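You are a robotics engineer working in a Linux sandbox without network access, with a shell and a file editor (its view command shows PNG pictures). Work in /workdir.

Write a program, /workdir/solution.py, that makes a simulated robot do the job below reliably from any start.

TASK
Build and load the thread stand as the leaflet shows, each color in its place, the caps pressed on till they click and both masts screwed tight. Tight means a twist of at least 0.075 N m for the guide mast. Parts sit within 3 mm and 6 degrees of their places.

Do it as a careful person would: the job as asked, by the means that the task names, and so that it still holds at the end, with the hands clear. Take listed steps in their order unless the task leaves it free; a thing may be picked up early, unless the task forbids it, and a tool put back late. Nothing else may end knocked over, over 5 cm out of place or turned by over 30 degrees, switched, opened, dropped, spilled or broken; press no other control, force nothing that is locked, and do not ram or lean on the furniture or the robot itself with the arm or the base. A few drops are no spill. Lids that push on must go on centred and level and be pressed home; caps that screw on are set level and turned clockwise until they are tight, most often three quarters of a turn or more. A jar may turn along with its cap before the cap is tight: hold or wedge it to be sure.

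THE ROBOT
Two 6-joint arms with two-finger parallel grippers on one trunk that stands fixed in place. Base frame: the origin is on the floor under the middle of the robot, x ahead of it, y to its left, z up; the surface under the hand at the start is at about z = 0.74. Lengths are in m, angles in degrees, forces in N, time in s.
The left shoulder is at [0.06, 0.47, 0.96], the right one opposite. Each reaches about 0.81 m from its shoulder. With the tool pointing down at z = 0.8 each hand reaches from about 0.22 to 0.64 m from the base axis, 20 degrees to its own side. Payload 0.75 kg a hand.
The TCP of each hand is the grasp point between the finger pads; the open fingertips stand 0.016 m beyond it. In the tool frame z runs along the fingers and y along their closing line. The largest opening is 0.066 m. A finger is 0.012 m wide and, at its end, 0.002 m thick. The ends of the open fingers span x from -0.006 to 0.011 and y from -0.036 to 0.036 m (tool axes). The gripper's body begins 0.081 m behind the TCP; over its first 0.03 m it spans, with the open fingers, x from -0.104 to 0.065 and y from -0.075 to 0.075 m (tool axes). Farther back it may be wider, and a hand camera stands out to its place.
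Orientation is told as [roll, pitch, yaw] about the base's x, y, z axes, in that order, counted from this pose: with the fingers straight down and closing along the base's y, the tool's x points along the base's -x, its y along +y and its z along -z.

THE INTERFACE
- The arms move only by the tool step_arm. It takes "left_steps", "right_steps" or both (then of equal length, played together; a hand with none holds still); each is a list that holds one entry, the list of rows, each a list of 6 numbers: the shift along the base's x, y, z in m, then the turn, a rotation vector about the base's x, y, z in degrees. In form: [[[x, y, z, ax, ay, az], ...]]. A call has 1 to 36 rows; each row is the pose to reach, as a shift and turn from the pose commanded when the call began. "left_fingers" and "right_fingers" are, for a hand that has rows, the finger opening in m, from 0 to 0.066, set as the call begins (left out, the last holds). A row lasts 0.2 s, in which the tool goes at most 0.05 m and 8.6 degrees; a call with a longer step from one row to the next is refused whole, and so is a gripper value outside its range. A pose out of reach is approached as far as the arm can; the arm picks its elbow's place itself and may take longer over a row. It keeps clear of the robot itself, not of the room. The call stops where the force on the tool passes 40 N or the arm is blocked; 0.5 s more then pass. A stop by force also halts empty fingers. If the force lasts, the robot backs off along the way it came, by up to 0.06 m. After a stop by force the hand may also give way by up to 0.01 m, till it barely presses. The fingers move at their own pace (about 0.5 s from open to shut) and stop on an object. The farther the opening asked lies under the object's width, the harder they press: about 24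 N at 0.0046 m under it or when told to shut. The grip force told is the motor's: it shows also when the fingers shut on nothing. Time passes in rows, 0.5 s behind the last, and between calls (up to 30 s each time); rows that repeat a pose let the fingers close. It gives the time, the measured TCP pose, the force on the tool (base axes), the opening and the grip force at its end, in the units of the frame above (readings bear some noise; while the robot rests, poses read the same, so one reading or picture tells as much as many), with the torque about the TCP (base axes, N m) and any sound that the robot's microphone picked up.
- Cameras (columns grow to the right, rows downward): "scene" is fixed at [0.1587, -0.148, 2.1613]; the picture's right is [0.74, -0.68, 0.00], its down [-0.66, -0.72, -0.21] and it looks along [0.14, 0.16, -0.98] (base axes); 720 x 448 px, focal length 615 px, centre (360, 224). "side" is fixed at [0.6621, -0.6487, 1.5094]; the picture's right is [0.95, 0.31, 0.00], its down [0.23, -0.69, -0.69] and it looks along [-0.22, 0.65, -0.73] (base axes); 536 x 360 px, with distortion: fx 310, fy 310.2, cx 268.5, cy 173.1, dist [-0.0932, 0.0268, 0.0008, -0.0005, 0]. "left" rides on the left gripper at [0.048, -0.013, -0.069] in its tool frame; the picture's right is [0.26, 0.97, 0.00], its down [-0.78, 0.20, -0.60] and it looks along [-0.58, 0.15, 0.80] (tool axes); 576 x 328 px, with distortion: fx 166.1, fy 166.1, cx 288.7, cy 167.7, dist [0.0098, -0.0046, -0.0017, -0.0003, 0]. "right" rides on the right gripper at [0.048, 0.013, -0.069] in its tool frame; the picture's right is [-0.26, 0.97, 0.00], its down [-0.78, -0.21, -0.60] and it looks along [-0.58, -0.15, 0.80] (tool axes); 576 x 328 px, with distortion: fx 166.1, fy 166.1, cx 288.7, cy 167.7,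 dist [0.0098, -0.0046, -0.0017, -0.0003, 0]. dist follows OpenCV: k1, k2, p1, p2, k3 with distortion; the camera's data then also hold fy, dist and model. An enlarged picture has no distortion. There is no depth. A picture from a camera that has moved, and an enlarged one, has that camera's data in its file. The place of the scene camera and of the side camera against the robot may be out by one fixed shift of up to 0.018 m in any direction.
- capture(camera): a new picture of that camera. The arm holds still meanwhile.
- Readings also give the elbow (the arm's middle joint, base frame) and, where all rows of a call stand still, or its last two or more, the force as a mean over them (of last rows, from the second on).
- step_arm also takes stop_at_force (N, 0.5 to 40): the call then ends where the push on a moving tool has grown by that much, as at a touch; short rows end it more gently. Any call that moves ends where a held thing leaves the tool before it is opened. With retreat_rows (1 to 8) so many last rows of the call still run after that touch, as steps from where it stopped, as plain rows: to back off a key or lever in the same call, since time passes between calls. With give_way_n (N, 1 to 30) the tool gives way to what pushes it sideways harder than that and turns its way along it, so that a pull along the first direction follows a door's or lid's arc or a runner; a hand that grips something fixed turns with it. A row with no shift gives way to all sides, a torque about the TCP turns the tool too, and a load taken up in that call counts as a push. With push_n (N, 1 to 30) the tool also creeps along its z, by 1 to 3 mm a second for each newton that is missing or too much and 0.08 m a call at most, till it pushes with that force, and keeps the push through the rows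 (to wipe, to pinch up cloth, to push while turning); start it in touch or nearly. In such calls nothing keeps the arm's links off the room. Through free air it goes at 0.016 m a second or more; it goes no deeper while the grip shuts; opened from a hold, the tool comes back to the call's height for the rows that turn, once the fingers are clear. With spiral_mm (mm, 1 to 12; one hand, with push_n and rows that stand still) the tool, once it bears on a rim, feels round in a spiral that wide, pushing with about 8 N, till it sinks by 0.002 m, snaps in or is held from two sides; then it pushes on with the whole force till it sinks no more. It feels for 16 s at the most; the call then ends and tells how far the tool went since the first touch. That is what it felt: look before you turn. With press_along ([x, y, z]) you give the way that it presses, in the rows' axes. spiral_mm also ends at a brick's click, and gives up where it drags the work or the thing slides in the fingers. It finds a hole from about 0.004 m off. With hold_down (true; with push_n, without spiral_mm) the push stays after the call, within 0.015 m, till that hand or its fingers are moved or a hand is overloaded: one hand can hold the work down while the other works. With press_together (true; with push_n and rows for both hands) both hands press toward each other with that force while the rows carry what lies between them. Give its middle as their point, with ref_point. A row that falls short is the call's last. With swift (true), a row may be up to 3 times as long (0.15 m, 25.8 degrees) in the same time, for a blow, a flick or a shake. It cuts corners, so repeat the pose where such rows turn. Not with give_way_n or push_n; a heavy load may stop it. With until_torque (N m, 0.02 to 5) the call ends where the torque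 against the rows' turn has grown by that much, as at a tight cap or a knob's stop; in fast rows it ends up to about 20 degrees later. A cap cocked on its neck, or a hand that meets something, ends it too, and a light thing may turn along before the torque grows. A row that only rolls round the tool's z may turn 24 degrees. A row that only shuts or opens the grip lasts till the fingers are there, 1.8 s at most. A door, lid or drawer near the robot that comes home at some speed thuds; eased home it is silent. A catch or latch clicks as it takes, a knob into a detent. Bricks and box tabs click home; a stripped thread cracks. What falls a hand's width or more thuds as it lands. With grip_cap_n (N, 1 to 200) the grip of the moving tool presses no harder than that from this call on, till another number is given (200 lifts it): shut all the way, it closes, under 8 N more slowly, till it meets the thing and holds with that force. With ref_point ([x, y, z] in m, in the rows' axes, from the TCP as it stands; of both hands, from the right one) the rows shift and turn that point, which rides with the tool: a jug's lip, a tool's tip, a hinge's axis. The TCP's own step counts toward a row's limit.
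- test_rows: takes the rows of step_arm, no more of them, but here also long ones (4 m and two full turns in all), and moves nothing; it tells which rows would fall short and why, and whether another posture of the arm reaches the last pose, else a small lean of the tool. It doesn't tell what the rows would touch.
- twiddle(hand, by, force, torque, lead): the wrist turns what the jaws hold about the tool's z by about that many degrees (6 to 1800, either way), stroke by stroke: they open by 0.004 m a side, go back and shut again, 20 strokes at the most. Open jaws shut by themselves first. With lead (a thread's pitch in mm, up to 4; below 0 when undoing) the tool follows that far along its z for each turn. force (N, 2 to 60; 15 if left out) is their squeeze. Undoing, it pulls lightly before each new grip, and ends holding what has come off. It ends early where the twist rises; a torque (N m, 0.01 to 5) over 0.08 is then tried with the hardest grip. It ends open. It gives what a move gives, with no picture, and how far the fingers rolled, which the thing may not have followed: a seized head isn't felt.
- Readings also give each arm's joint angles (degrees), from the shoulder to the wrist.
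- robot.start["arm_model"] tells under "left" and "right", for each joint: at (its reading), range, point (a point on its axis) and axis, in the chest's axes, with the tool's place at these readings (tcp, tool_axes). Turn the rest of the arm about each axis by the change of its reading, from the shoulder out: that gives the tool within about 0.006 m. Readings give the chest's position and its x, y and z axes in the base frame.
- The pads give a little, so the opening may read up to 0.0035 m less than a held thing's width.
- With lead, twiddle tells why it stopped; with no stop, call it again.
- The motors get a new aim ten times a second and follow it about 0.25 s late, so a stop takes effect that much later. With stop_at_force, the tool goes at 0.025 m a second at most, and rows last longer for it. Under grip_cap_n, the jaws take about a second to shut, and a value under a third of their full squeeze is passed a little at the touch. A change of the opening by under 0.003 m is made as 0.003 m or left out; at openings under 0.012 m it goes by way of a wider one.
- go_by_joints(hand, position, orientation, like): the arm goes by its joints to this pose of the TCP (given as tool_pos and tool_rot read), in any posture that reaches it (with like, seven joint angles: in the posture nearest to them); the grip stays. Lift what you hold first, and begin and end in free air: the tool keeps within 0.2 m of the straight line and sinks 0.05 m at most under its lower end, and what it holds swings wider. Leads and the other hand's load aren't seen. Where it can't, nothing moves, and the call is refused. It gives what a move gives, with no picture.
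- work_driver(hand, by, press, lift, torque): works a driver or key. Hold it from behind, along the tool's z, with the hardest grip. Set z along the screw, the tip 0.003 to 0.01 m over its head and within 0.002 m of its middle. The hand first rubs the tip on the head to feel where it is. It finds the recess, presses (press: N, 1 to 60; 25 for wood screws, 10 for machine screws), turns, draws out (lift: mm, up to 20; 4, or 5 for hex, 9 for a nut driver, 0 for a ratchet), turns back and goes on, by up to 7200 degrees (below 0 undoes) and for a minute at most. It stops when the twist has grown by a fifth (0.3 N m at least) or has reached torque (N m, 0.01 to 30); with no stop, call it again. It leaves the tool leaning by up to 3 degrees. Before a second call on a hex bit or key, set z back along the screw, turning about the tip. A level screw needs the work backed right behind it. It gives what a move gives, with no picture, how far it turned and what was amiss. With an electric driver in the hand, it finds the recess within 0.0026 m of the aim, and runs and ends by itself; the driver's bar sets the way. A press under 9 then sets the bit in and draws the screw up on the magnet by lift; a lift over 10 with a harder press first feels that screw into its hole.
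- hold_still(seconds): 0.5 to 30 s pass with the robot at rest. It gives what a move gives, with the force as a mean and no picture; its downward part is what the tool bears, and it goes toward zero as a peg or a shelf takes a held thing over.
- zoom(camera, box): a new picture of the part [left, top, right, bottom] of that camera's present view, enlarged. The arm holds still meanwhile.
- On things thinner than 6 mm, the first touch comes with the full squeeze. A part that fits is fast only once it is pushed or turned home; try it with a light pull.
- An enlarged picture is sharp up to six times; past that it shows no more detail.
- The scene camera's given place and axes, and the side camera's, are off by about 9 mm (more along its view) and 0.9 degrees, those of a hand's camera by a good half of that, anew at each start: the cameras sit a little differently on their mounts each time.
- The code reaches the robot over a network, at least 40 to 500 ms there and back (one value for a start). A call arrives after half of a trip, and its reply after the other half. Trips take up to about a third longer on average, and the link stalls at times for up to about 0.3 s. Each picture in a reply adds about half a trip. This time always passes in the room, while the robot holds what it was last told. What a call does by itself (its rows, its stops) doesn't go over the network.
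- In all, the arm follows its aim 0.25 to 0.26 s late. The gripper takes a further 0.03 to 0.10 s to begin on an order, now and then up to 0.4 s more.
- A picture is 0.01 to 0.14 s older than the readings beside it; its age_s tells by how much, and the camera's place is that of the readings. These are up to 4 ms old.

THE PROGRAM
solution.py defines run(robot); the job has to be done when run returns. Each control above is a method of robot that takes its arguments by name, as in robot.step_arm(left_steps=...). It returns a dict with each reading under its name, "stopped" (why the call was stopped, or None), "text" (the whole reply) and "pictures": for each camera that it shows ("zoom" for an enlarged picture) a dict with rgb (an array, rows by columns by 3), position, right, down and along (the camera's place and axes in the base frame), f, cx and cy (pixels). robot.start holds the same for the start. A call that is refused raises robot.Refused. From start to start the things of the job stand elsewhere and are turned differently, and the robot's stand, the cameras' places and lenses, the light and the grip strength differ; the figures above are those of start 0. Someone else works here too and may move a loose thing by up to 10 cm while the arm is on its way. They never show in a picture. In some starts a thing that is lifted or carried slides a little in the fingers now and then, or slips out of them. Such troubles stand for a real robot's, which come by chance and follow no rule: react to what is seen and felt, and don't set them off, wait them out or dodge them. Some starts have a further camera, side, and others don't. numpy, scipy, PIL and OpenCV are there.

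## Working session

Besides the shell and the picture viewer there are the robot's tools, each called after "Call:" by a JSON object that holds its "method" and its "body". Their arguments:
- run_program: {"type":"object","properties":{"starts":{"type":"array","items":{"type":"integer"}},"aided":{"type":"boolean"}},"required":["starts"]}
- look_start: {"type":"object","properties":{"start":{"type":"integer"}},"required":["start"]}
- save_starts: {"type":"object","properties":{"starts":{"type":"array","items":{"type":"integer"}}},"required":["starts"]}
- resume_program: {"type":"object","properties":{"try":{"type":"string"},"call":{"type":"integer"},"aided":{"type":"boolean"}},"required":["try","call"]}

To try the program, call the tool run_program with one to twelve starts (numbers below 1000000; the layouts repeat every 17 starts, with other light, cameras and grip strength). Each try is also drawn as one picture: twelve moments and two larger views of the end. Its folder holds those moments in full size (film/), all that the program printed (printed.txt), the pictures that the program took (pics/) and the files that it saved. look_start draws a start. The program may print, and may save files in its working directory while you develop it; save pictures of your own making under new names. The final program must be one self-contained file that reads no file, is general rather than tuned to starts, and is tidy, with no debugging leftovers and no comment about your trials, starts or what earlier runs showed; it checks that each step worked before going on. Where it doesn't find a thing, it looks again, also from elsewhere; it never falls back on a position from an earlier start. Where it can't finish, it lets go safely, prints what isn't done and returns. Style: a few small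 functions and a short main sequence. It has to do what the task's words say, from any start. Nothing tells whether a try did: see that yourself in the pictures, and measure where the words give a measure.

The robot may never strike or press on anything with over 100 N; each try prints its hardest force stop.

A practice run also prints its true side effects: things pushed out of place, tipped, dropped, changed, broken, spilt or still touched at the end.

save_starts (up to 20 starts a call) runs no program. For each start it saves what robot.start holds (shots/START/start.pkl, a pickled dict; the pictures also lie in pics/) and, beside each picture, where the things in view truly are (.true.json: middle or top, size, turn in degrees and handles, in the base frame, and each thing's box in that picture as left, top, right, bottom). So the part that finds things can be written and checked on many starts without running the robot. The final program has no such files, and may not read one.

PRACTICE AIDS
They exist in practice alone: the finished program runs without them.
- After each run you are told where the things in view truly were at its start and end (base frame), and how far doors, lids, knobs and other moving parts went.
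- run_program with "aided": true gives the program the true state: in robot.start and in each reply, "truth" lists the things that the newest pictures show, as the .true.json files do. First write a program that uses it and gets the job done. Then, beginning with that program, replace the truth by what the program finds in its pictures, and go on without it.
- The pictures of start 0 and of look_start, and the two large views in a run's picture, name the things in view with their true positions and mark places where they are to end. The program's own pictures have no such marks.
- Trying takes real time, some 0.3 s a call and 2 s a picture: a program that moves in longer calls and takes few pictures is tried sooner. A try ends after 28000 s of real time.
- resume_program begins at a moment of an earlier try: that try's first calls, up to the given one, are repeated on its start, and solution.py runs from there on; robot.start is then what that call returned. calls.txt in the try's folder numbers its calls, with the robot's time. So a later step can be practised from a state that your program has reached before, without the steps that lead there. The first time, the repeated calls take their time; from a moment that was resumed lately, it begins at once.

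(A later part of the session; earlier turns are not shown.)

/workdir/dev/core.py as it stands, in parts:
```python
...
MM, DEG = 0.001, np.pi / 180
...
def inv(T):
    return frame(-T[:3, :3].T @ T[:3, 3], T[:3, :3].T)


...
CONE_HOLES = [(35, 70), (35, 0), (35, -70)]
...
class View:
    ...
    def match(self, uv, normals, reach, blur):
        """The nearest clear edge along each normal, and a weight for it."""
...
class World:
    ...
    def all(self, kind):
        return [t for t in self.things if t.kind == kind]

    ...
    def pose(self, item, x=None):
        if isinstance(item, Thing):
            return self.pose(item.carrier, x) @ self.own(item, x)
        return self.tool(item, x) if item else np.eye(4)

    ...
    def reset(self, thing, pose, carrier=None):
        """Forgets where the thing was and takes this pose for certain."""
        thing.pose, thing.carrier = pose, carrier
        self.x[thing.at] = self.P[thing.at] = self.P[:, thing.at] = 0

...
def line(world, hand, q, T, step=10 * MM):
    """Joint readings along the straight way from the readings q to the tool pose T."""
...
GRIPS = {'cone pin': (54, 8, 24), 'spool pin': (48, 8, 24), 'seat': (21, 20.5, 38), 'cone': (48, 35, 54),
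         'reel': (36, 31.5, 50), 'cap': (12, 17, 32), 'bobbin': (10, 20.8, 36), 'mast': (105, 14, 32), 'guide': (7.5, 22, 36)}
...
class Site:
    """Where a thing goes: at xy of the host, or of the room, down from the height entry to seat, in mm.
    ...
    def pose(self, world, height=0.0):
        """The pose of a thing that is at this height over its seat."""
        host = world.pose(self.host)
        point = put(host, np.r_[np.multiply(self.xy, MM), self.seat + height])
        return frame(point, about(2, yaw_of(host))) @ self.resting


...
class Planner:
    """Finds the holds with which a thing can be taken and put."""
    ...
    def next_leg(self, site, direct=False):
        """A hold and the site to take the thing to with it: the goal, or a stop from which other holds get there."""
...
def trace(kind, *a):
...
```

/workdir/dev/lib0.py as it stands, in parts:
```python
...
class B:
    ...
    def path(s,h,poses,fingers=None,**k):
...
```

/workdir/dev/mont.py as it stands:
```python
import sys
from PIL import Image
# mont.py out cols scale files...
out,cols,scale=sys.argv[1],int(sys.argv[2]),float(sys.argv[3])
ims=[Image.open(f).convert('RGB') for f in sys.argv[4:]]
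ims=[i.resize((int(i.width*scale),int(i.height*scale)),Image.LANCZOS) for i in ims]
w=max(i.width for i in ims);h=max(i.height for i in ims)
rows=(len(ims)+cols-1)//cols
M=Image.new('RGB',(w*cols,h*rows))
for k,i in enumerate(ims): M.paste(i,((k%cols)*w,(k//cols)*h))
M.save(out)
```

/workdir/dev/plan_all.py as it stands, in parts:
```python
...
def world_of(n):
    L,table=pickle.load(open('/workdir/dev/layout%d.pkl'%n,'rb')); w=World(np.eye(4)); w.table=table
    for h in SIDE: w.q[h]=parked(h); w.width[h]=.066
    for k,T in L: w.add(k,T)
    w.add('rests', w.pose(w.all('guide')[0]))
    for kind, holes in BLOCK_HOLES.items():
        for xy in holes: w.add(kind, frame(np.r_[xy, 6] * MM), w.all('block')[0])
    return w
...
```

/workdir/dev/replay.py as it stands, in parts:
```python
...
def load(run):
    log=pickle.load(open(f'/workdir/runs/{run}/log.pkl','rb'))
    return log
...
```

```bash
cd /workdir; python dev/mont.py /tmp/m.png 3 0.8 $(for n in 0444 0448 0455 0461 0511 0520; do echo runs/040_start105/see_$n.jpg; done) runs/040_start105/film/09*.png runs/040_start105/film/10*.png runs/040_start105/film/11*.png; sed -n 877,925p runs/040_start105/trace.txt | cut -c1-130
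```

```text
#939 left mast [-0.0 0.1 -0.0] tilt [0.3 0.2]
CK guide call 939
#939 == leg guide left cost 6.8 goal  t1817
   see 557 #942 l guide n229 sh 0.84 sur 1.6 d[1.4 1.0 -1.7] r[-0.4 -0.1 -2.0] MOVED 27
   see 558 #944 l guide n251 sh 0.88 sur 1.1 d[-0.1 -0.1 0.1] r[-0.1 0.4 0.0]
#945 at [-2.5 3.0 -2.8]
#946 grip guide 20.9
   see 559 #948 l guide n274 sh 0.85 sur 1.1 d[-2.2 -0.2 0.6] r[-0.2 0.1 -1.0]
#948 == leg guide left cost 5.3 goal held t1838
   see 560 #950 l base n52 sh 0.78 sur 0.9 d[0.3 0.7 0.9] r[-0.1 -0.0 0.1]
   see 561 #950 l mast n0 sh 0.00 sur 0.0 d[0.0 0.0 0.0] r[0.0 0.0 0.0]
   see 562 #950 l mast n49 sh 0.80 sur 0.7 d[0.0 0.2 1.5] r[0.1 -0.0 -0.0]
   see 563 #950 l guide n215 sh 0.71 sur 0.5 d[-0.0 -0.4 0.1] r[-0.1 0.1 -0.0]
   see 564 #951 s base n271 sh 0.97 sur 0.5 d[-0.7 0.4 2.0] r[0.0 -0.0 0.1]
   see 565 #951 s mast n186 sh 0.91 sur 0.8 d[0.9 -0.7 -3.4] r[0.1 -0.1 0.0]
   see 566 #951 s mast n161 sh 0.96 sur 0.3 d[0.1 0.1 -0.1] r[-0.3 0.0 -0.0]
   see 567 #951 s guide n274 sh 0.95 sur 1.1 d[0.4 0.6 -1.0] r[-0.3 0.1 -0.0]
   see 568 #953 l base n44 sh 0.71 sur 0.7 d[-0.3 -0.1 0.6] r[-0.1 -0.0 0.1]
   see 569 #953 l mast n0 sh 0.00 sur 0.0 d[0.0 0.0 0.0] r[0.0 0.0 0.0]
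   see 570 #953 l mast n66 sh 0.83 sur 0.3 d[0.0 0.1 0.6] r[-0.0 0.0 -0.0]
   see 571 #953 l guide n215 sh 0.73 sur 1.0 d[0.1 -0.5 0.1] r[-0.1 0.1 0.1]
   see 572 #954 s base n273 sh 0.97 sur 0.5 d[-0.6 0.0 2.1] r[-0.0 -0.0 0.0]
   see 573 #954 s mast n152 sh 0.93 sur 0.8 d[0.8 -0.8 -3.3] r[0.1 -0.0 0.0]
   see 574 #954 s mast n128 sh 0.97 sur 0.4 d[0.5 0.2 -1.2] r[0.1 -0.3 -0.0]
   see 575 #954 s guide n273 sh 0.95 sur 1.0 d[0.5 -0.2 -2.9] r[-0.1 0.1 -0.0]
#954 over [0.8 -0.1 28.6]
#955 read [-0.9 -0.6 3.0] [3.3 -1.5 3.9]
   see 576 #956 l base n44 sh 0.71 sur 0.2 d[-0.3 0.3 0.1] r[0.0 -0.0 0.0]
   see 577 #956 l mast n19 sh 0.59 sur 3.0 d[0.2 0.2 4.6] r[1.6 2.7 0.0] MOVED 30
   see 578 #956 l mast n59 sh 0.85 sur 0.3 d[0.1 -0.0 0.2] r[0.0 -0.1 -0.0]
   see 579 #956 l guide n200 sh 0.84 sur 2.5 d[0.3 -0.0 -0.5] r[0.3 0.0 0.2]
   see 580 #957 s base n279 sh 0.97 sur 0.5 d[-0.6 0.0 2.2] r[0.0 -0.0 0.0]
   see 581 #957 s mast n155 sh 0.71 sur 2.1 d[-0.4 0.5 -3.4] r[-0.0 -1.0 0.0]
   see 582 #957 s mast n108 sh 0.95 sur 0.4 d[0.5 0.2 -1.4] r[0.0 -0.3 -0.0]
   see 583 #957 s guide n265 sh 0.95 sur 1.4 d[1.5 0.1 -2.8] r[-0.5 0.0 -0.0]
#957 seen [-0.3 -0.4 2.8] entry 14
#958 down [-0.1 -0.1 0.9] [1.7 -0.1 3.8]
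   see 584 #961 l base n44 sh 0.70 sur 0.3 d[0.2 0.7 0.0] r[0.0 -0.0 0.2]
   see 585 #961 l mast n24 sh 0.44 sur 2.6 d[-0.1 0.4 5.3] r[0.9 -0.6 0.0] MOVED 20
   see 586 #961 l mast n33 sh 0.75 sur 0.2 d[-0.1 -0.1 -0.1] r[0.1 0.0 0.0]
   see 587 #961 l guide n209 sh 0.93 sur 1.0 d[0.1 -0.5 -0.7] r[0.1 -0.1 0.1]
   see 588 #962 s base n279 sh 0.97 sur 0.7 d[-0.6 0.1 2.3] r[0.1 -0.0 0.0]
   see 589 #962 s mast n162 sh 0.69 sur 1.9 d[0.3 -0.4 -5.4] r[-1.0 0.4 -0.0]
   see 590 #962 s mast n117 sh 0.97 sur 0.3 d[0.4 0.2 -1.0] r[0.0 -0.2 -0.0]
   see 591 #962 s guide n265 sh 0.99 sur 0.8 d[0.6 -0.2 -0.7] r[-0.2 -0.2 -0.0]
#962 left guide [0.2 -0.1 -0.3] tilt [-0.1 0.1]
```

View /tmp/m.png

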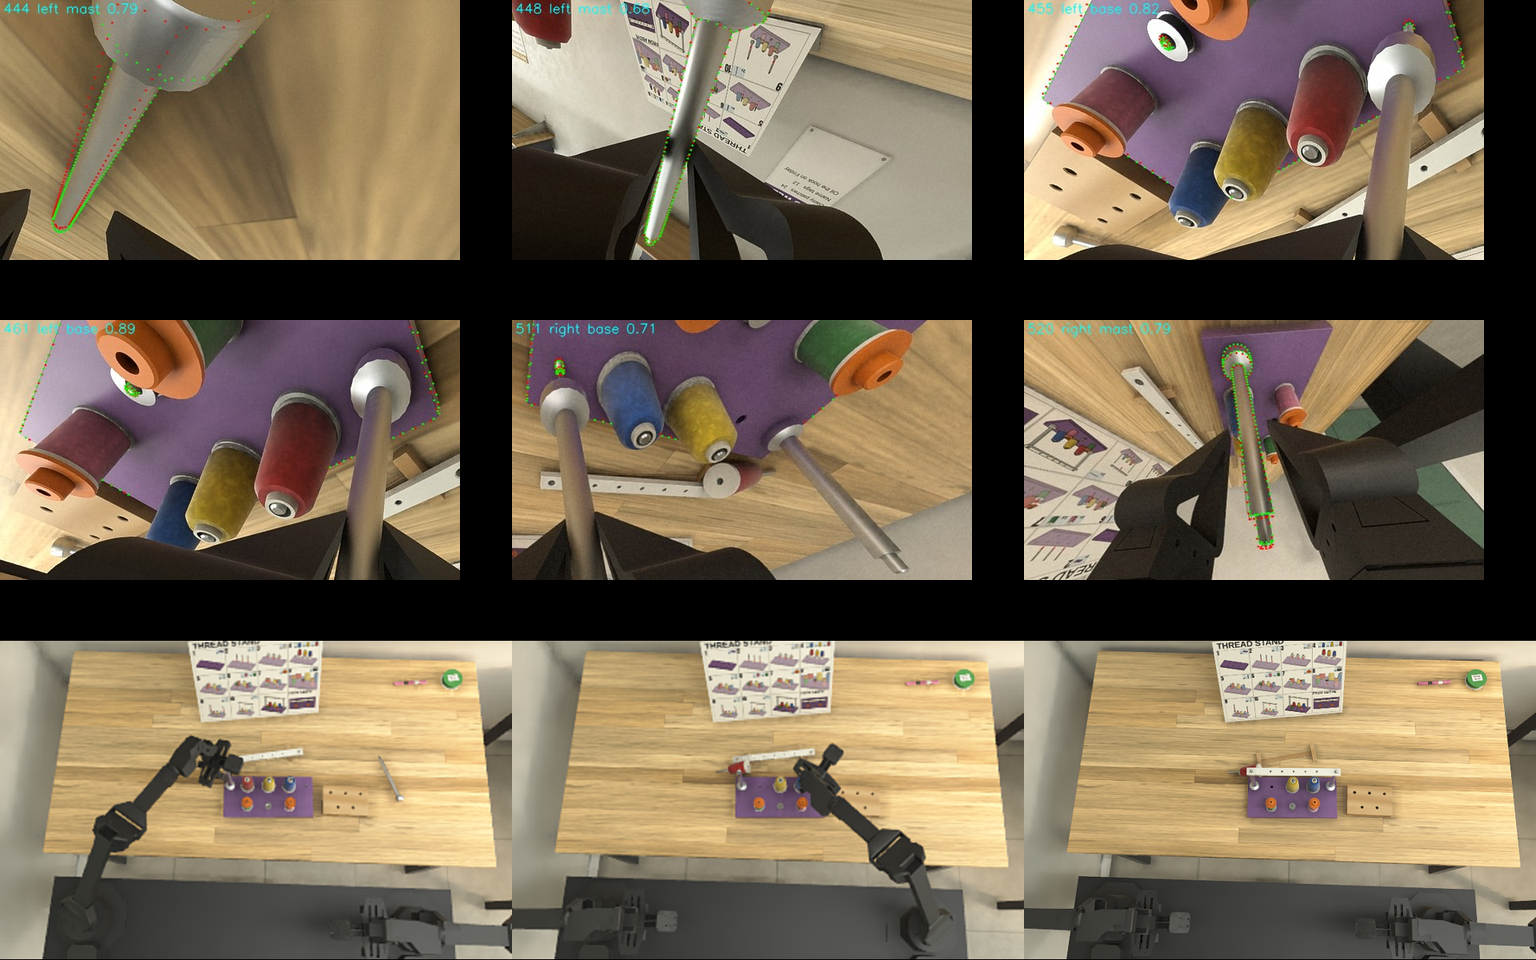

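```bash
cd /workdir; cat src/77_fasten.py; sed -n 731,786p runs/040_start105/trace.txt | cut -c1-150
```

```text
# ---------------------------------------------------------------- pressing and screwing

TIGHT, TURNS, SWING = 0.1, 6, 70 * DEG


def swing_round(rig, hand, mast, goal, **options):
    """Swings the tool round the mast toward this heading from the arm's bearing; gives the angle that it managed."""
    world, things = rig.world, obstacles(rig.world, mast)
    axis, start, path = frame(world.pose(mast)[:3, 3]), world.tool(hand), [world.q[hand]]
    room = lambda q: min(1, joint_room(q) / (4 * DEG),
                         clearance(arm_points(world, hand, q, world.hand_shape(hand).points), things) / (8 * MM))
    angle = (bearing(hand, axis[:3, 3]) + goal - yaw_of(start) + np.pi) % (2 * np.pi) - np.pi
    steps = 1 + int(abs(angle) / (7.5 * DEG))
    for share in np.arange(1, steps + 1) / steps:
        q = world.joints(hand, axis @ frame(R=about(2, share * angle)) @ inv(axis) @ start, path[-1])
        if room(q) < room(path[-1]) or abs(q - path[-1]).max() > 25 * DEG:
            break
        path.append(q)
    rig.drive(hand, path, **options)
    return abs(angle) * (len(path) - 1) / steps


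def regrip(rig, hand, mast, site, tilt, heading, shut=True):
    """Lets go of the mast, swings to the heading, centres the fingers on it and shuts them."""
    world, (height, _, opening) = rig.world, GRIPS['mast']
    rig.fingers(hand, opening * MM)
    swing_round(rig, hand, mast, heading)
    world.loosen(mast, world.doubt(mast, spread(0.1, 0.5, 0.3)))
    world.loosen(site.host, world.doubt(site.host, spread(1.5, 0, 0, 0.5), world.pose(mast)[:3, 3]))
    if not look(rig, hand, [mast, site.host], points_of(world, mast), 25 * MM, still=site.host)[0]:
        raise Failed('the mast is not on its stud')
    glide(rig, hand, frame(site.pose(world)[:3, 3]) @ grip_pose([0, 0, height], leaning(yaw_of(world.tool(hand)), tilt)))
    if shut:
        rig.fingers(hand, 0)
        if not holds(rig, hand, mast):
            raise Failed('the fingers missed the mast')


def twists(rig, hand, mast, site, tilt, shut):
    """The twists that the wrist feels on a short way clockwise round the mast."""
    regrip(rig, hand, mast, site, tilt, 20 * DEG, shut)
    for heading in np.arange(13, -16, -7) * DEG:
        swing_round(rig, hand, mast, heading, touching=shut)
        yield rig.reading[hand + '_torque'][2]


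def screw(rig, hand, mast, site):
    """Turns the mast down its thread, and on till the fingers slip on it at a twist that is felt to be enough."""
    world = rig.world
    world.hand_over(mast, site.host)
    tilt = np.arccos(-world.tool(hand)[2, 2])
    turned = swing_round(rig, hand, mast, -SWING, touching=True)
    for _ in range(40):
        regrip(rig, hand, mast, site, tilt, SWING)
        turned += swing_round(rig, hand, mast, -SWING, touching=True)
        trace('stroke', '%.0f' % (turned / DEG), 'gap', fmt(offset(world, mast, site) / MM), 'base', fmt(world.pose(site.host)[:2, 3] / MM))  # DEV
        if turned > TURNS * 2 * np.pi:
            gripping, free = [list(twists(rig, hand, mast, site, tilt, shut)) for shut in (True, False)]
            trace('twists', gripping, free, rig.reading['clock'])  # DEV
            if max(gripping) - np.mean(free) > TIGHT:
                return
    raise Failed('the mast does not get tight')


def click_on(rig, hand, cap, site):
    """Presses the cap harder and harder till it clicks."""
    world = rig.world
    press(rig, hand, cap, frame(-offset(world, cap, site) * [1, 1, 0]) @ world.tool(hand), product(np.arange(4, 32, 1.5), [0], [0]),
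          lambda: 'snap' in rig.sounds or norm(rig.reading[hand + '_ft_force']) > 36)
    rig.drive(hand, [world.q[hand]])
    world.hand_over(cap, site.host)
    if 'snap' not in rig.sounds:
        raise Failed('the cap does not click')

   see 462 #672 l base n44 sh 0.75 sur 0.4 d[-0.0 0.2 0.2] r[-0.0 0.0 0.0]
   see 463 #672 l mast n142 sh 0.79 sur 0.4 d[-0.4 0.2 -0.3] r[0.1 0.2 0.1]
#672 seen [0.1 -0.2 4.9] entry 14
   see 464 #676 l mast n139 sh 0.87 sur 0.4 d[-0.4 0.4 -0.1] r[0.0 0.4 0.0]
   see 465 #676 l base n9 sh 1.00 sur 0.5 d[0.1 0.1 0.2] r[0.0 -0.0 0.0]
#679 stroke 207 gap [0.1 -0.2 4.8] base [468.6 -47.2]
   see 466 #682 l mast n143 sh 0.80 sur 1.0 d[-1.9 0.2 -0.3] r[-0.1 0.4 0.0]
   see 467 #682 l base n11 sh 1.00 sur 0.8 d[0.6 -0.0 0.3] r[0.0 -0.0 0.2]
#685 stroke 347 gap [-0.0 -0.2 4.5] base [467.7 -47.0]
   see 468 #688 l mast n145 sh 0.82 sur 0.4 d[-0.6 0.2 -0.6] r[0.1 -0.1 -0.0]
   see 469 #688 l base n11 sh 1.00 sur 0.6 d[0.4 0.0 0.3] r[0.0 -0.0 0.1]
#691 stroke 487 gap [-0.0 -0.2 4.1] base [467.6 -46.9]
   see 470 #694 l mast n145 sh 0.83 sur 0.8 d[-1.5 0.4 -0.8] r[0.1 0.0 -0.0]
   see 471 #694 l base n10 sh 1.00 sur 0.6 d[0.6 -0.0 0.2] r[0.0 -0.0 0.2]
#697 stroke 627 gap [-0.0 -0.3 3.6] base [467.0 -46.6]
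   see 472 #700 l mast n139 sh 0.81 sur 0.6 d[-0.9 0.8 -0.3] r[-0.1 0.2 0.0]
   see 473 #700 l base n11 sh 1.00 sur 0.6 d[0.6 -0.1 0.2] r[0.0 -0.0 0.2]
#703 stroke 767 gap [-0.1 -0.3 3.3] base [467.0 -45.9]
   see 474 #706 l mast n143 sh 0.82 sur 0.4 d[-0.4 0.5 -0.6] r[-0.0 -0.1 0.0]
   see 475 #706 l base n11 sh 1.00 sur 0.5 d[0.6 -0.1 0.2] r[0.0 -0.0 0.2]
#709 stroke 907 gap [-0.1 -0.3 2.9] base [467.2 -45.6]
   see 476 #712 l mast n143 sh 0.84 sur 0.4 d[-0.6 0.2 -0.5] r[-0.1 0.1 -0.0]
   see 477 #712 l base n11 sh 1.00 sur 0.5 d[0.2 0.0 0.2] r[0.0 -0.0 0.0]
#715 stroke 1048 gap [-0.1 -0.3 2.6] base [467.0 -45.5]
   see 478 #718 l mast n144 sh 0.84 sur 0.9 d[-1.7 0.6 -0.7] r[-0.0 0.2 0.0]
   see 479 #718 l base n10 sh 1.00 sur 0.6 d[0.7 -0.1 0.2] r[0.0 -0.0 0.2]
#721 stroke 1187 gap [-0.1 -0.3 2.1] base [466.4 -45.0]
   see 480 #724 l mast n143 sh 0.83 sur 0.4 d[-0.7 0.2 -0.5] r[0.1 -0.1 -0.0]
   see 481 #724 l base n11 sh 1.00 sur 0.4 d[0.4 -0.0 0.1] r[0.0 -0.0 0.2]
#727 stroke 1328 gap [-0.1 -0.3 1.8] base [466.2 -44.9]
   see 482 #730 l mast n143 sh 0.83 sur 0.3 d[-0.4 0.1 -0.5] r[0.0 0.0 -0.0]
   see 483 #730 l base n11 sh 1.00 sur 0.4 d[0.3 0.0 0.2] r[0.0 -0.0 0.1]
#733 stroke 1468 gap [-0.1 -0.3 1.5] base [466.2 -44.9]
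   see 484 #736 l mast n143 sh 0.81 sur 0.2 d[-0.3 0.2 -0.3] r[0.0 0.1 0.0]
   see 485 #736 l base n11 sh 1.00 sur 0.5 d[0.3 0.0 0.2] r[0.0 -0.0 0.1]
#739 stroke 1609 gap [-0.2 -0.3 1.2] base [466.3 -44.7]
   see 486 #742 l mast n140 sh 0.80 sur 0.3 d[-0.5 0.2 -0.3] r[-0.0 0.0 0.0]
   see 487 #742 l base n11 sh 1.00 sur 0.3 d[0.3 -0.0 0.1] r[0.0 -0.0 0.1]
#745 stroke 1750 gap [-0.2 -0.3 1.0] base [466.2 -44.6]
   see 488 #748 l mast n143 sh 0.85 sur 0.4 d[-0.5 0.5 -0.2] r[0.0 0.0 0.0]
   see 489 #748 l base n11 sh 1.00 sur 0.2 d[0.2 -0.0 0.1] r[0.0 -0.0 0.1]
#751 stroke 1890 gap [-0.2 -0.3 0.9] base [466.0 -44.2]
   see 490 #754 l mast n141 sh 0.83 sur 0.5 d[-0.8 0.6 -0.0] r[0.1 -0.1 -0.0]
   see 491 #754 l base n11 sh 1.00 sur 0.4 d[0.5 -0.1 0.1] r[0.0 -0.0 0.2]
#757 stroke 2031 gap [-0.2 -0.3 0.8] base [465.8 -43.8]
   see 492 #760 l mast n143 sh 0.85 sur 0.1 d[-0.1 -0.2 -0.0] r[0.0 -0.1 -0.0]
   see 493 #760 l base n11 sh 1.00 sur 0.2 d[0.2 -0.0 0.1] r[0.0 -0.0 0.1]
#763 stroke 2172 gap [-0.2 -0.3 0.8] base [465.9 -43.9]
   see 494 #766 l mast n141 sh 0.79 sur 0.3 d[-0.5 0.1 0.2] r[0.1 0.2 0.0]
   see 495 #766 l base n14 sh 1.00 sur 0.9 d[0.1 -0.2 0.5] r[-0.1 -0.0 0.0]
   see 496 #776 l mast n143 sh 0.81 sur 0.4 d[-0.1 -0.1 0.6] r[-0.1 -0.3 -0.0]
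   see 497 #776 l base n18 sh 0.97 sur 0.3 d[0.0 -0.1 0.2] r[-0.0 -0.0 0.0]
#782 twists [0.1, 0.13, 0.17, 0.17, 0.16] [0.01, 0.02, -0.05, -0.02, 0.01] 1464.8
   see 498 #785 l base n70 sh 0.82 sur 0.6 d[0.1 -0.5 0.4] r[0.0 -0.0 -0.0]
   see 499 #786 l base n47 sh 0.73 sur 1.1 d[-0.1 0.2 0.2] r[-0.0 0.0 0.1]
   see 500 #786 l mast n155 sh 0.81 sur 0.5 d[-0.2 -0.1 -0.5] r[0.2 0.3 0.0]
```

```bash
cd /workdir; python dev/mont.py /tmp/m.png 3 0.9 $(for n in 0464 0496 0498 0499 0500 0501; do echo runs/040_start105/see_$n.jpg; done); python - <<'E'
import pickle, numpy as np
np.set_printoptions(precision=3, suppress=True, linewidth=200)
log = pickle.load(open('/workdir/runs/040_start105/log.pkl', 'rb'))
for i in range(781, 792):
    n, a, r = log[i]
    if n == 'zoom': print(i, n, a['camera']); continue
    k = [x for x in a if x.endswith('steps')]
    print(i, n, k, len(a[k[0]][0]) if k else '', r['clock'], r['left_tool_pos'], r['left_tool_rot'], r['left_width'], r['left_joint angles'], r.get('heard'), r['left_ft_force'])
n, a, r = log[787]; print(np.array(a['left_steps'][0]))
E
```

```text
781 step_arm ['left_steps'] 3 1463.5 [0.4951, 0.079, 0.8716] [3.9, -25.6, -54.3] 0.0319 [41.4, 35.4, 0.0, 77.9, 2.6, 40.9, -13.6] None [-8.4, 7.2, 0.7]
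782 step_arm ['left_steps'] 3 1464.8 [0.4955, 0.0796, 0.8729] [3.9, -25.2, -60.9] 0.0319 [40.2, 35.7, 0.0, 76.9, 7.3, 42.5, -24.2] None [-10.0, 8.0, 1.5]
783 step_arm ['left_steps'] 3 1466.2 [0.4957, 0.0795, 0.8729] [3.9, -25.3, -60.9] 0.0319 [40.2, 35.8, 0.0, 76.9, 7.3, 42.6, -24.2] None [-9.0, 6.1, 0.6]
784 step_arm ['left_steps'] 5 1467.9 [0.4956, 0.0811, 0.9] [3.9, -24.9, -60.9] 0.0319 [40.1, 33.7, 0.0, 74.9, 6.7, 46.9, -23.5] None [0.5, -0.3, -6.3]
785 zoom left
786 zoom left
787 step_arm ['left_steps'] 21 1474.9 [0.0623, 0.2945, 1.0221] [0.4, -1.6, -90.1] 0.0319 [89.7, -36.3, 0.0, 129.2, -0.4, 85.5, -0.4] None [0.2, -7.2, 2.9]
788 step_arm ['right_steps'] 22 1480.1 [0.0623, 0.2954, 1.0216] [0.4, -1.5, -90.0] 0.0319 [89.6, -36.4, 0.0, 129.4, -0.3, 85.6, -0.4] None [-0.9, -5.2, -0.3]
789 zoom right
790 step_arm ['right_steps'] 5 1482.2 [0.0624, 0.2956, 1.0215] [0.3, -1.5, -90.0] 0.0319 [89.6, -36.4, 0.0, 129.4, -0.3, 85.6, -0.4] None [-1.4, -5.2, 1.4]
791 zoom right
[[ -0.      0.     -0.001   0.093   0.073  -0.142]
 [ -0.001   0.001   0.019   0.151   0.065   0.074]
 [ -0.001   0.002   0.039   0.176   0.032   0.306]
 [ -0.002   0.003   0.059   0.192   0.007   0.55 ]
 [ -0.002   0.004   0.079   0.198  -0.01    0.805]
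 [ -0.002   0.005   0.089   0.196  -0.015   0.938]
 [ -0.045  -0.004   0.1     1.26    1.61   -1.495]
 [ -0.088  -0.007   0.109   2.451   3.134  -3.894]
 [ -0.131  -0.006   0.117   3.762   4.55   -6.26 ]
 [ -0.172  -0.001   0.124   5.186   5.85   -8.589]
 [ -0.212   0.008   0.128   6.715   7.029 -10.882]
 [ -0.25    0.022   0.131   8.342   8.08  -13.136]
 [ -0.285   0.039   0.133  10.059   8.996 -15.352]
 [ -0.318   0.059   0.132  11.857   9.773 -17.527]
 [ -0.347   0.081   0.13   13.727  10.404 -19.661]
 [ -0.373   0.106   0.126  15.661  10.886 -21.753]
 [ -0.396   0.133   0.12   17.649  11.214 -23.802]
 [ -0.414   0.161   0.112  19.68   11.384 -25.808]
 [ -0.429   0.189   0.103  21.746  11.393 -27.769]
 [ -0.441   0.218   0.092  23.835  11.238 -29.684]
 [ -0.441   0.218   0.092  23.835  11.238 -29.684]]
```

View /tmp/m.png

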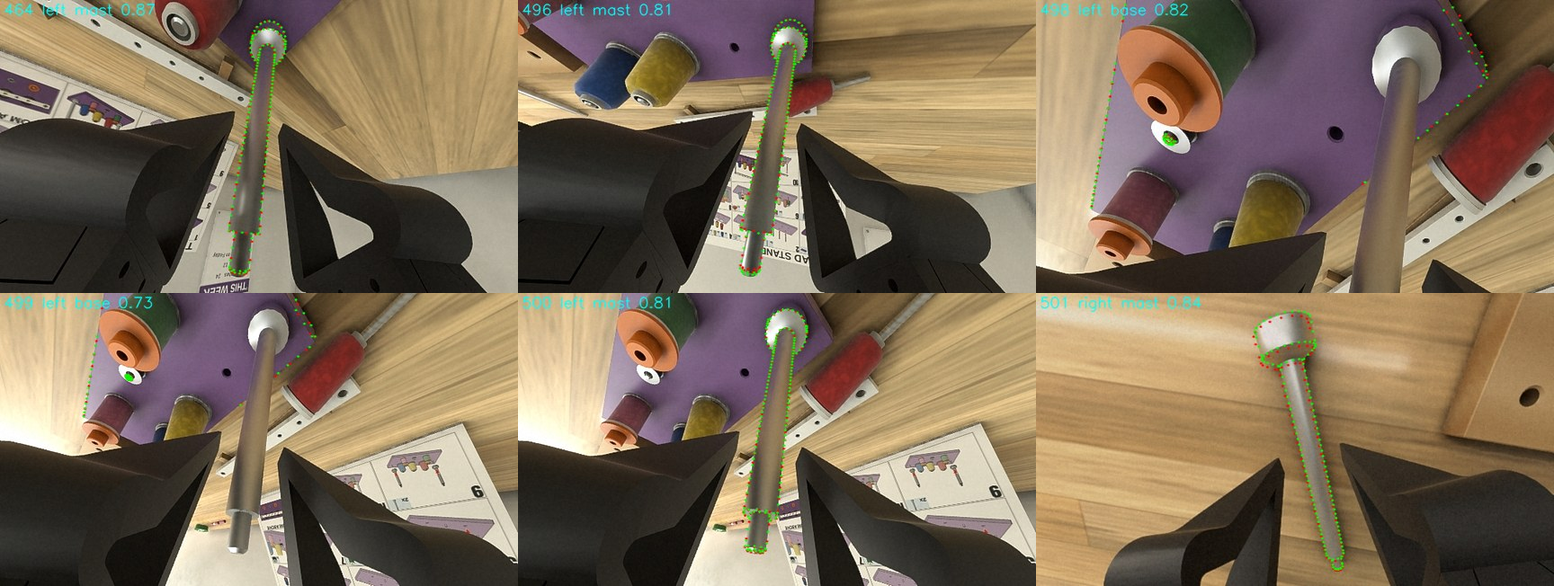

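```bash
cd /workdir; python dev/mont.py /tmp/m.png 4 0.65 $(for n in 0478 0480 0482 0484 0486 0488 0490 0492; do echo runs/040_start105/see_$n.jpg; done); python - <<'E'
import pickle, numpy as np
np.set_printoptions(precision=3, suppress=True, linewidth=200)
log = pickle.load(open('/workdir/runs/040_start105/log.pkl', 'rb'))
for i in range(664, 783):
    n, a, r = log[i]
    if n == 'zoom': continue
    if r.get('heard') or r.get('stopped') or i > 730 and i < 765:
        print(i, len(a['left_steps'][0]), r['clock'], r['left_tool_pos'], r['left_tool_rot'], r['left_width'], r.get('heard'), r['left_ft_force'], r['left_torque'])
E
```

```text
731 3 1351.6 [0.5018, 0.0755, 0.8793] [-0.3, -29.4, 26.4] 0.0317 None [-0.2, -1.2, 2.0] [0.24, 0.06, 0.14]
732 3 1353.1 [0.5017, 0.0754, 0.8793] [-0.1, -29.3, 26.2] 0.013 None [-10.0, 13.7, 0.1] [-0.13, -0.23, -0.1]
733 22 1358.3 [0.4998, 0.0814, 0.8673] [0.5, -21.7, -112.8] 0.0128 None [-15.1, 10.1, -0.2] [-0.14, -0.28, 0.28]
734 3 1359.9 [0.4999, 0.0814, 0.867] [0.7, -21.7, -113.5] 0.0319 None [1.2, -0.1, 2.6] [0.15, 0.14, -0.03]
735 23 1365.3 [0.501, 0.0759, 0.8807] [-1.6, -29.4, 27.8] 0.0319 None [-10.1, 13.4, -0.6] [-0.17, -0.02, -0.11]
737 2 1367.0 [0.5012, 0.0757, 0.8812] [-0.5, -29.6, 27.6] 0.0319 None [-10.9, 14.4, -0.6] [-0.23, -0.07, -0.09]
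738 3 1368.5 [0.5016, 0.0754, 0.8816] [-0.3, -29.6, 27.6] 0.013 None [-12.0, 14.8, -0.2] [-0.13, -0.23, -0.14]
739 22 1373.8 [0.4989, 0.0811, 0.8694] [0.7, -22.0, -112.9] 0.0128 None [-14.7, 8.2, 0.2] [-0.08, -0.26, 0.27]
740 3 1375.3 [0.5004, 0.082, 0.8692] [1.0, -22.0, -113.6] 0.0319 None [0.3, -0.5, 1.9] [0.18, 0.15, -0.04]
741 23 1380.7 [0.4984, 0.075, 0.8816] [-1.3, -29.8, 27.2] 0.0319 None [-10.6, 13.3, -0.6] [-0.16, -0.05, -0.15]
743 3 1382.6 [0.5003, 0.0759, 0.8803] [-0.4, -29.5, 27.3] 0.0319 None [-10.6, 12.7, -0.3] [-0.13, -0.19, -0.08]
744 3 1384.1 [0.5004, 0.0756, 0.8804] [-0.3, -29.4, 27.3] 0.013 None [-10.1, 12.1, 0.4] [-0.15, -0.19, -0.09]
745 22 1389.3 [0.4987, 0.0809, 0.8681] [0.6, -22.0, -113.1] 0.013 None [-11.5, 7.0, 0.9] [0.1, -0.11, 0.18]
746 3 1390.8 [0.5, 0.0818, 0.8684] [0.8, -21.8, -113.6] 0.0319 None [-14.6, 9.1, 0.5] [-0.19, -0.14, 0.11]
747 23 1396.3 [0.4989, 0.0756, 0.8802] [-1.4, -29.8, 27.2] 0.0319 None [-9.4, 13.2, -0.3] [-0.22, -0.04, -0.09]
749 2 1398.0 [0.5, 0.0763, 0.8798] [-0.2, -29.2, 26.9] 0.0319 None [-10.4, 13.2, 0.0] [-0.1, -0.16, -0.12]
750 3 1399.5 [0.5001, 0.0761, 0.8798] [-0.1, -29.1, 26.8] 0.0128 None [-9.6, 11.9, -0.4] [-0.13, -0.17, -0.08]
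751 22 1404.8 [0.4982, 0.0825, 0.8679] [0.8, -21.8, -112.8] 0.0128 None [-14.7, 9.7, 0.0] [-0.15, -0.24, 0.27]
752 3 1406.3 [0.4988, 0.0832, 0.8679] [1.0, -21.8, -113.5] 0.0319 None [-10.1, 6.4, 0.5] [0.02, -0.04, 0.0]
753 23 1411.8 [0.4992, 0.074, 0.8801] [-1.2, -29.7, 27.3] 0.0319 None [-10.1, 13.4, 0.2] [-0.18, -0.05, -0.07]
755 3 1413.7 [0.5, 0.0765, 0.8804] [-0.3, -29.4, 27.4] 0.0319 None [-10.3, 12.3, -1.1] [-0.13, -0.17, -0.07]
756 3 1415.2 [0.5001, 0.0764, 0.8804] [-0.2, -29.4, 27.3] 0.0128 None [-10.3, 12.0, 0.5] [-0.14, -0.19, -0.12]
757 22 1420.4 [0.4982, 0.0835, 0.8685] [0.9, -22.0, -112.8] 0.0128 None [-15.3, 10.8, -0.1] [-0.13, -0.19, 0.27]
758 3 1421.9 [0.4983, 0.0835, 0.8685] [1.1, -21.9, -113.4] 0.0319 None [-6.6, 4.7, 1.0] [0.11, 0.05, 0.0]
759 23 1427.3 [0.4991, 0.0762, 0.8812] [-1.1, -30.1, 27.1] 0.0319 None [-9.4, 13.2, -0.2] [-0.23, -0.01, -0.11]
761 2 1429.0 [0.5, 0.0767, 0.8804] [-0.4, -29.2, 27.3] 0.0319 None [-9.4, 10.6, 0.8] [-0.11, -0.11, -0.08]
762 3 1430.6 [0.5001, 0.0766, 0.8804] [-0.3, -29.1, 27.2] 0.0128 None [-10.3, 12.0, -0.3] [-0.12, -0.21, -0.06]
763 22 1435.8 [0.498, 0.0831, 0.8688] [0.8, -21.6, -112.8] 0.0128 None [-15.7, 10.0, 0.4] [-0.05, -0.29, 0.28]
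764 3 1437.3 [0.4981, 0.0831, 0.8687] [1.0, -21.6, -113.4] 0.0319 None [-6.3, 3.3, 1.7] [0.04, 0.07, -0.04]
```

View /tmp/m.png

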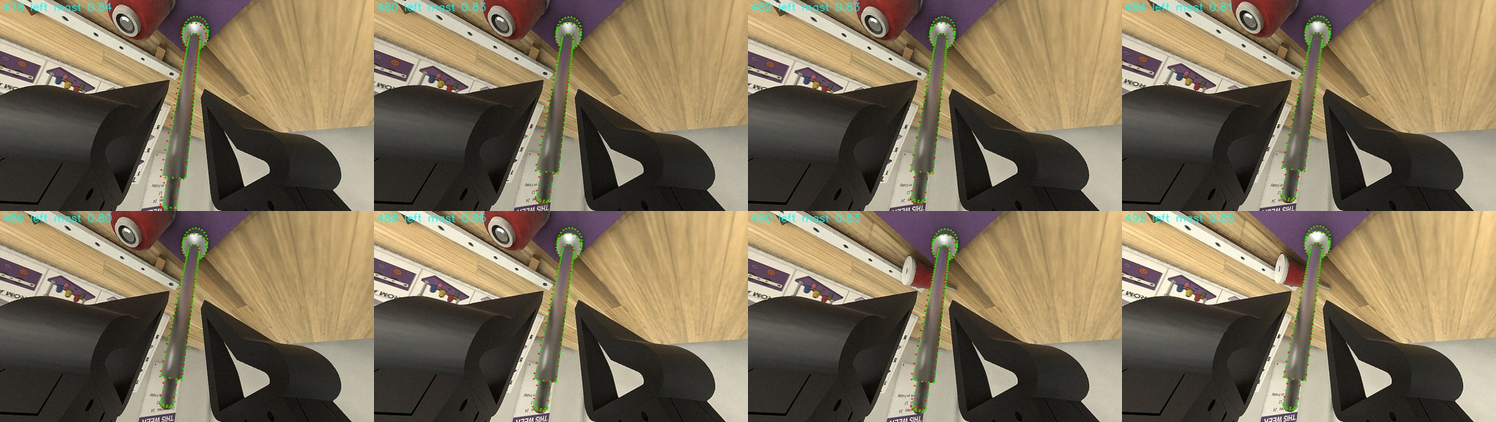

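```bash
cd /workdir; python - <<'E'
import glob, re
for f in sorted(glob.glob('runs/03[5-9]_*/trace.txt') + glob.glob('runs/040_*/trace.txt')):
    held = False; out = []
    for l in open(f):
        if ' grip ' in l: held = True
        if ' left ' in l and 'tilt' in l or 'Trying' in l or ' stroke ' in l: held = False
        m = re.match(r'\s+rethink (.*) d\[(.*)\] r\[(.*)\] sh (\S+) -> (\S+) merit x(\S+)', l)
        if m and held and float(m[6]) > 1.25 and float(m[5]) > 0.4: out.append('%s d[%s] r%.0f' % (m[1], m[2], max(abs(float(x)) for x in m[3].split()[:2])))
        if 'left the tool' in l and l.startswith('Trying'): out.append('DROP')
    if out: print(f[5:-10], '; '.join(out)[:330])
E
```

```text
037_start71 DROP
037_start77 DROP; DROP
038_start78 seat d[-0.4 -2.6 -3.7] r2
038_start82 bobbin d[-1.0 -0.2 0.2] r6
038_start84 seat d[0.8 0.2 -0.3] r3; yellow cone d[-1.6 0.6 -17.5] r2; bobbin d[-0.6 -0.5 0.3] r4
038_start86 DROP
039_start100 cone pin d[-2.9 -0.0 -12.8] r3
039_start101 cone pin d[1.6 -1.3 -21.9] r2; DROP; DROP
039_start94 cone pin d[-0.8 -0.2 -10.5] r1
039_start95 bobbin d[-0.9 -0.3 0.3] r8
039_start96 cone pin d[0.7 0.2 -14.2] r1; cone pin d[-1.0 -0.4 -15.2] r1
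039_start98 DROP
040_start106 cone pin d[5.6 0.4 2.3] r8
040_start108 mast d[-1.8 0.2 0.3] r2; guide d[-0.3 -0.3 0.4] r2
040_start115 DROP; DROP; mast d[-3.5 -2.1 6.4] r5
040_start135 guide d[-1.0 -1.4 9.8] r4
```

```bash
cd /workdir; cat dev/plan_all.py; ls dev
```

```text
import sys; sys.path.insert(0,'/workdir/dev')
from core import *
import itertools
def world_of(n):
    L,table=pickle.load(open('/workdir/dev/layout%d.pkl'%n,'rb')); w=World(np.eye(4)); w.table=table
    for h in SIDE: w.q[h]=parked(h); w.width[h]=.066
    for k,T in L: w.add(k,T)
    w.add('rests', w.pose(w.all('guide')[0]))
    for kind, holes in BLOCK_HOLES.items():
        for xy in holes: w.add(kind, frame(np.r_[xy, 6] * MM), w.all('block')[0])
    return w
def nearest(w,kind,s): return min([t for t in w.all(kind) if not t.done],key=lambda t:norm(offset(w,t,s)))
def go(w,thing,site,out):
    for leg in range(3):
        t0=time.time()
        try: hold,stop=Planner(w,thing).next_leg(site)
        except Failed as e: out.append('**%s FAIL %s**'%(thing.kind,TR.get('why'))); break
        cost,hand,grip=hold.cost,hold.hand,hold.grip
        tilt=np.arctan2(grip[0,2],-grip[2,2])/DEG if thing.kind!='guide' else np.arccos(-grip[2,2])/DEG
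        if thing.kind!='guide' and grip[1,1]*np.sign(grip[0,2])<0: tilt=-abs(tilt)
        p=put(grip,PAD)/MM
        if cost>7 or ("pin" in thing.kind and cost>2.5) or stop is not site or leg or thing.kind in('mast','guide'): out.append('%s%s%.0f'%(thing.kind[0]+thing.kind[-1] if leg==0 else '>',hand[0].upper(),tilt)+('@%.0f'%p[2] if thing.kind=='mast' else '@%.0f'%p[1] if thing.kind=='guide' else '')+':%.0f'%cost+('(%.0fs)'%(time.time()-t0) if time.time()-t0>3 else ''))
        w.reset(thing,hold.tools[-1]@inv(hold.grip)); roll=np.arcsin(hold.tools[0][2,1])/DEG
        if abs(roll)>3: out[-1:]=[''.join(out[-1:])+'r%.0f'%roll]
        if stop is site: break
    w.reset(thing,site.pose(w)); thing.done=True
if __name__=='__main__':
  for n in map(int,sys.argv[1:]):
    w=world_of(n); base=w.all('base')[0]; out=[]; t0=time.time()
    def each(kind,sites):
        r=[]
        for s in sites: t=nearest(w,kind,s) if kind not in('cone','reel') else [t for t in w.all(kind) if not t.done][0]; go(w,t,s,out); r.append(t)
        return r
    far=lambda xys:sorted(xys,key=lambda xy:-put(w.pose(base),np.r_[xy,0]*MM)[1])
    pins=each('cone pin',[Site(base,xy,21,8) for xy in far(CONE_HOLES)])
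    each('seat',[Site(p,(0,0),90,13) for p in pins[::-1]]); each('cone',[Site(p,(0,0),90,17) for p in pins[::-1]])
    pins=each('spool pin',[Site(base,xy,21,8) for xy in far(SPOOL_HOLES)])
    each('reel',[Site(p,(0,0),76,13) for p in pins[::-1]]); each('cap',[Site(p,(0,0),76,65) for p in pins])
    each('bobbin',[Site(base,BOBBIN_STUD,38,21,8)]); each('mast',[Site(base,xy,35,21) for xy in far(MAST_STUDS)])
    each('guide',[Site(base,(35,0),195,181)])
    print(n,'%.0fs'%(time.time()-t0),' '.join(out).replace(' >','>'),flush=True)
build.py
bundle.py
ck.py
cks.py
core.py
dims.py
evalfind.py
evalphantom.py
evalturn.py
final_041.py
groups.py
inserts.py
layout0.pkl
layout1.pkl
layout10.pkl
layout11.pkl
layout12.pkl
layout13.pkl
layout14.pkl
layout15.pkl
layout16.pkl
layout2.pkl
layout3.pkl
layout4.pkl
layout5.pkl
layout6.pkl
layout7.pkl
layout8.pkl
layout9.pkl
lib0.py
looks.py
maps.py
mont.py
pics.py
plan_all.py
record.py
replay.py
sw.py
sw_all.py
sw_truth
sweep_all.py
t_cap.py
t_close.py
t_collect.py
t_drop.py
t_jit.py
t_mast.py
t_pin.py
t_prep.py
t_reach.py
t_swing.py
t_torque.py
trace.py
vis0.py
```

```bash
cd /workdir; cat > dev/plan_cone.py <<'E'
import sys; sys.path.insert(0,'/workdir/dev')
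from plan_all import *
core = sys.modules['core']
h = int(sys.argv[1]); core.GRIPS['cone'] = (h, 2 * (21.6 - (h - 3.8) * 5.1 / 55.8), 54)
for n in range(17):
    w = world_of(n); base = w.all('base')[0]; pins = w.all('cone pin'); line = []
    for p, s, xy in zip(pins, w.all('seat'), CONE_HOLES):
        w.reset(p, Site(base, xy, 21, 8).pose(w)); w.reset(s, Site(p, (0, 0), 90, 13).pose(w))
    for t, p in zip(w.all('cone'), (pins[2], pins[0], pins[1])):
        site = Site(p, (0, 0), 90, 17); legs = []
        for leg in range(3):
            try: hold, stop = Planner(w, t).next_leg(site)
            except Failed: legs.append('FAIL'); break
            legs.append('%s%.0f:%.1f' % (hold.hand[0], np.arccos(-hold.grip[2, 2]) / DEG, hold.cost))
            w.reset(t, hold.tools[-1] @ inv(hold.grip))
            if stop is site: break
        w.reset(t, site.pose(w)); line.append('>'.join(legs))
    print(n, *line)
E
OMP_NUM_THREADS=1 python dev/plan_cone.py 48 > /tmp/c48.txt & OMP_NUM_THREADS=1 python dev/plan_cone.py 36 > /tmp/c36.txt; wait; paste /tmp/c48.txt /tmp/c36.txt | expand -t 60
```

```text
0 l35:0.7 l25:0.5 l15:0.9                                   0 l35:1.0 l25:0.6 l15:1.0
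1 l75:0.8>r15:0.7 r57:3.4 l43:1.5                           1 l43:0.9>r15:0.7 r57:5.1 l43:2.3
2 l35:1.0 l25:0.5 l15:0.9                                   2 l35:1.3 l25:0.5 l15:0.9
3 l57:6.1 l25:1.0 r25:0.5                                   3 l8:0.3>r25:0.6 l35:1.1 r25:0.7
4 l25:0.6 l35:1.0 l15:1.0                                   4 l15:0.7 l35:1.2 l15:1.0
5 l50:1.3>r15:0.8 l43:0.8 r43:1.3                           5 l50:1.5>r15:0.9 l43:1.0 r43:1.6
6 l25:0.3>r15:0.6 l35:0.8 l50:4.8                           6 l25:0.4>r15:0.7 l35:0.8 l50:7.9>r15:0.8
7 l43:1.1 l25:0.7 l25:0.7                                   7 l43:1.2 l15:0.7 l25:0.9
8 r43:1.3 l43:0.9 r15:0.7                                   8 r43:1.4 l43:1.0 r15:0.8
9 l50:1.4>r15:0.7 l43:1.1 l43:2.2                           9 l35:0.8>r15:0.7 l35:1.3 l57:3.9
10 r57:4.6 l35:1.0 l35:1.3                                  10 l65:0.5>r15:0.7 l35:1.0 l35:1.7
11 l50:1.9 l35:1.0 l35:1.2                                  11 l57:3.0 l35:1.0 l35:1.5
12 l43:1.2 l15:0.8 l25:0.6                                  12 l43:1.5 l15:0.8 l25:0.7
13 l65:6.0 l25:0.7 l43:1.8                                  13 l0:0.2>r25:0.7 l25:0.6 l57:2.7
14 l43:1.3>r15:0.7 l57:2.2 l65:0.8>r15:0.7                  14 l43:1.8>r15:0.7 l57:3.0 l65:0.9>r15:0.8
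15 r25:0.4 l25:0.6 l43:1.2                                  15 r25:0.5 l25:0.7 l43:1.9
16 l65:0.4>r25:0.5 l50:1.7 r35:0.7                          16 l65:0.5>r25:0.6 l50:1.9 r35:0.9
```

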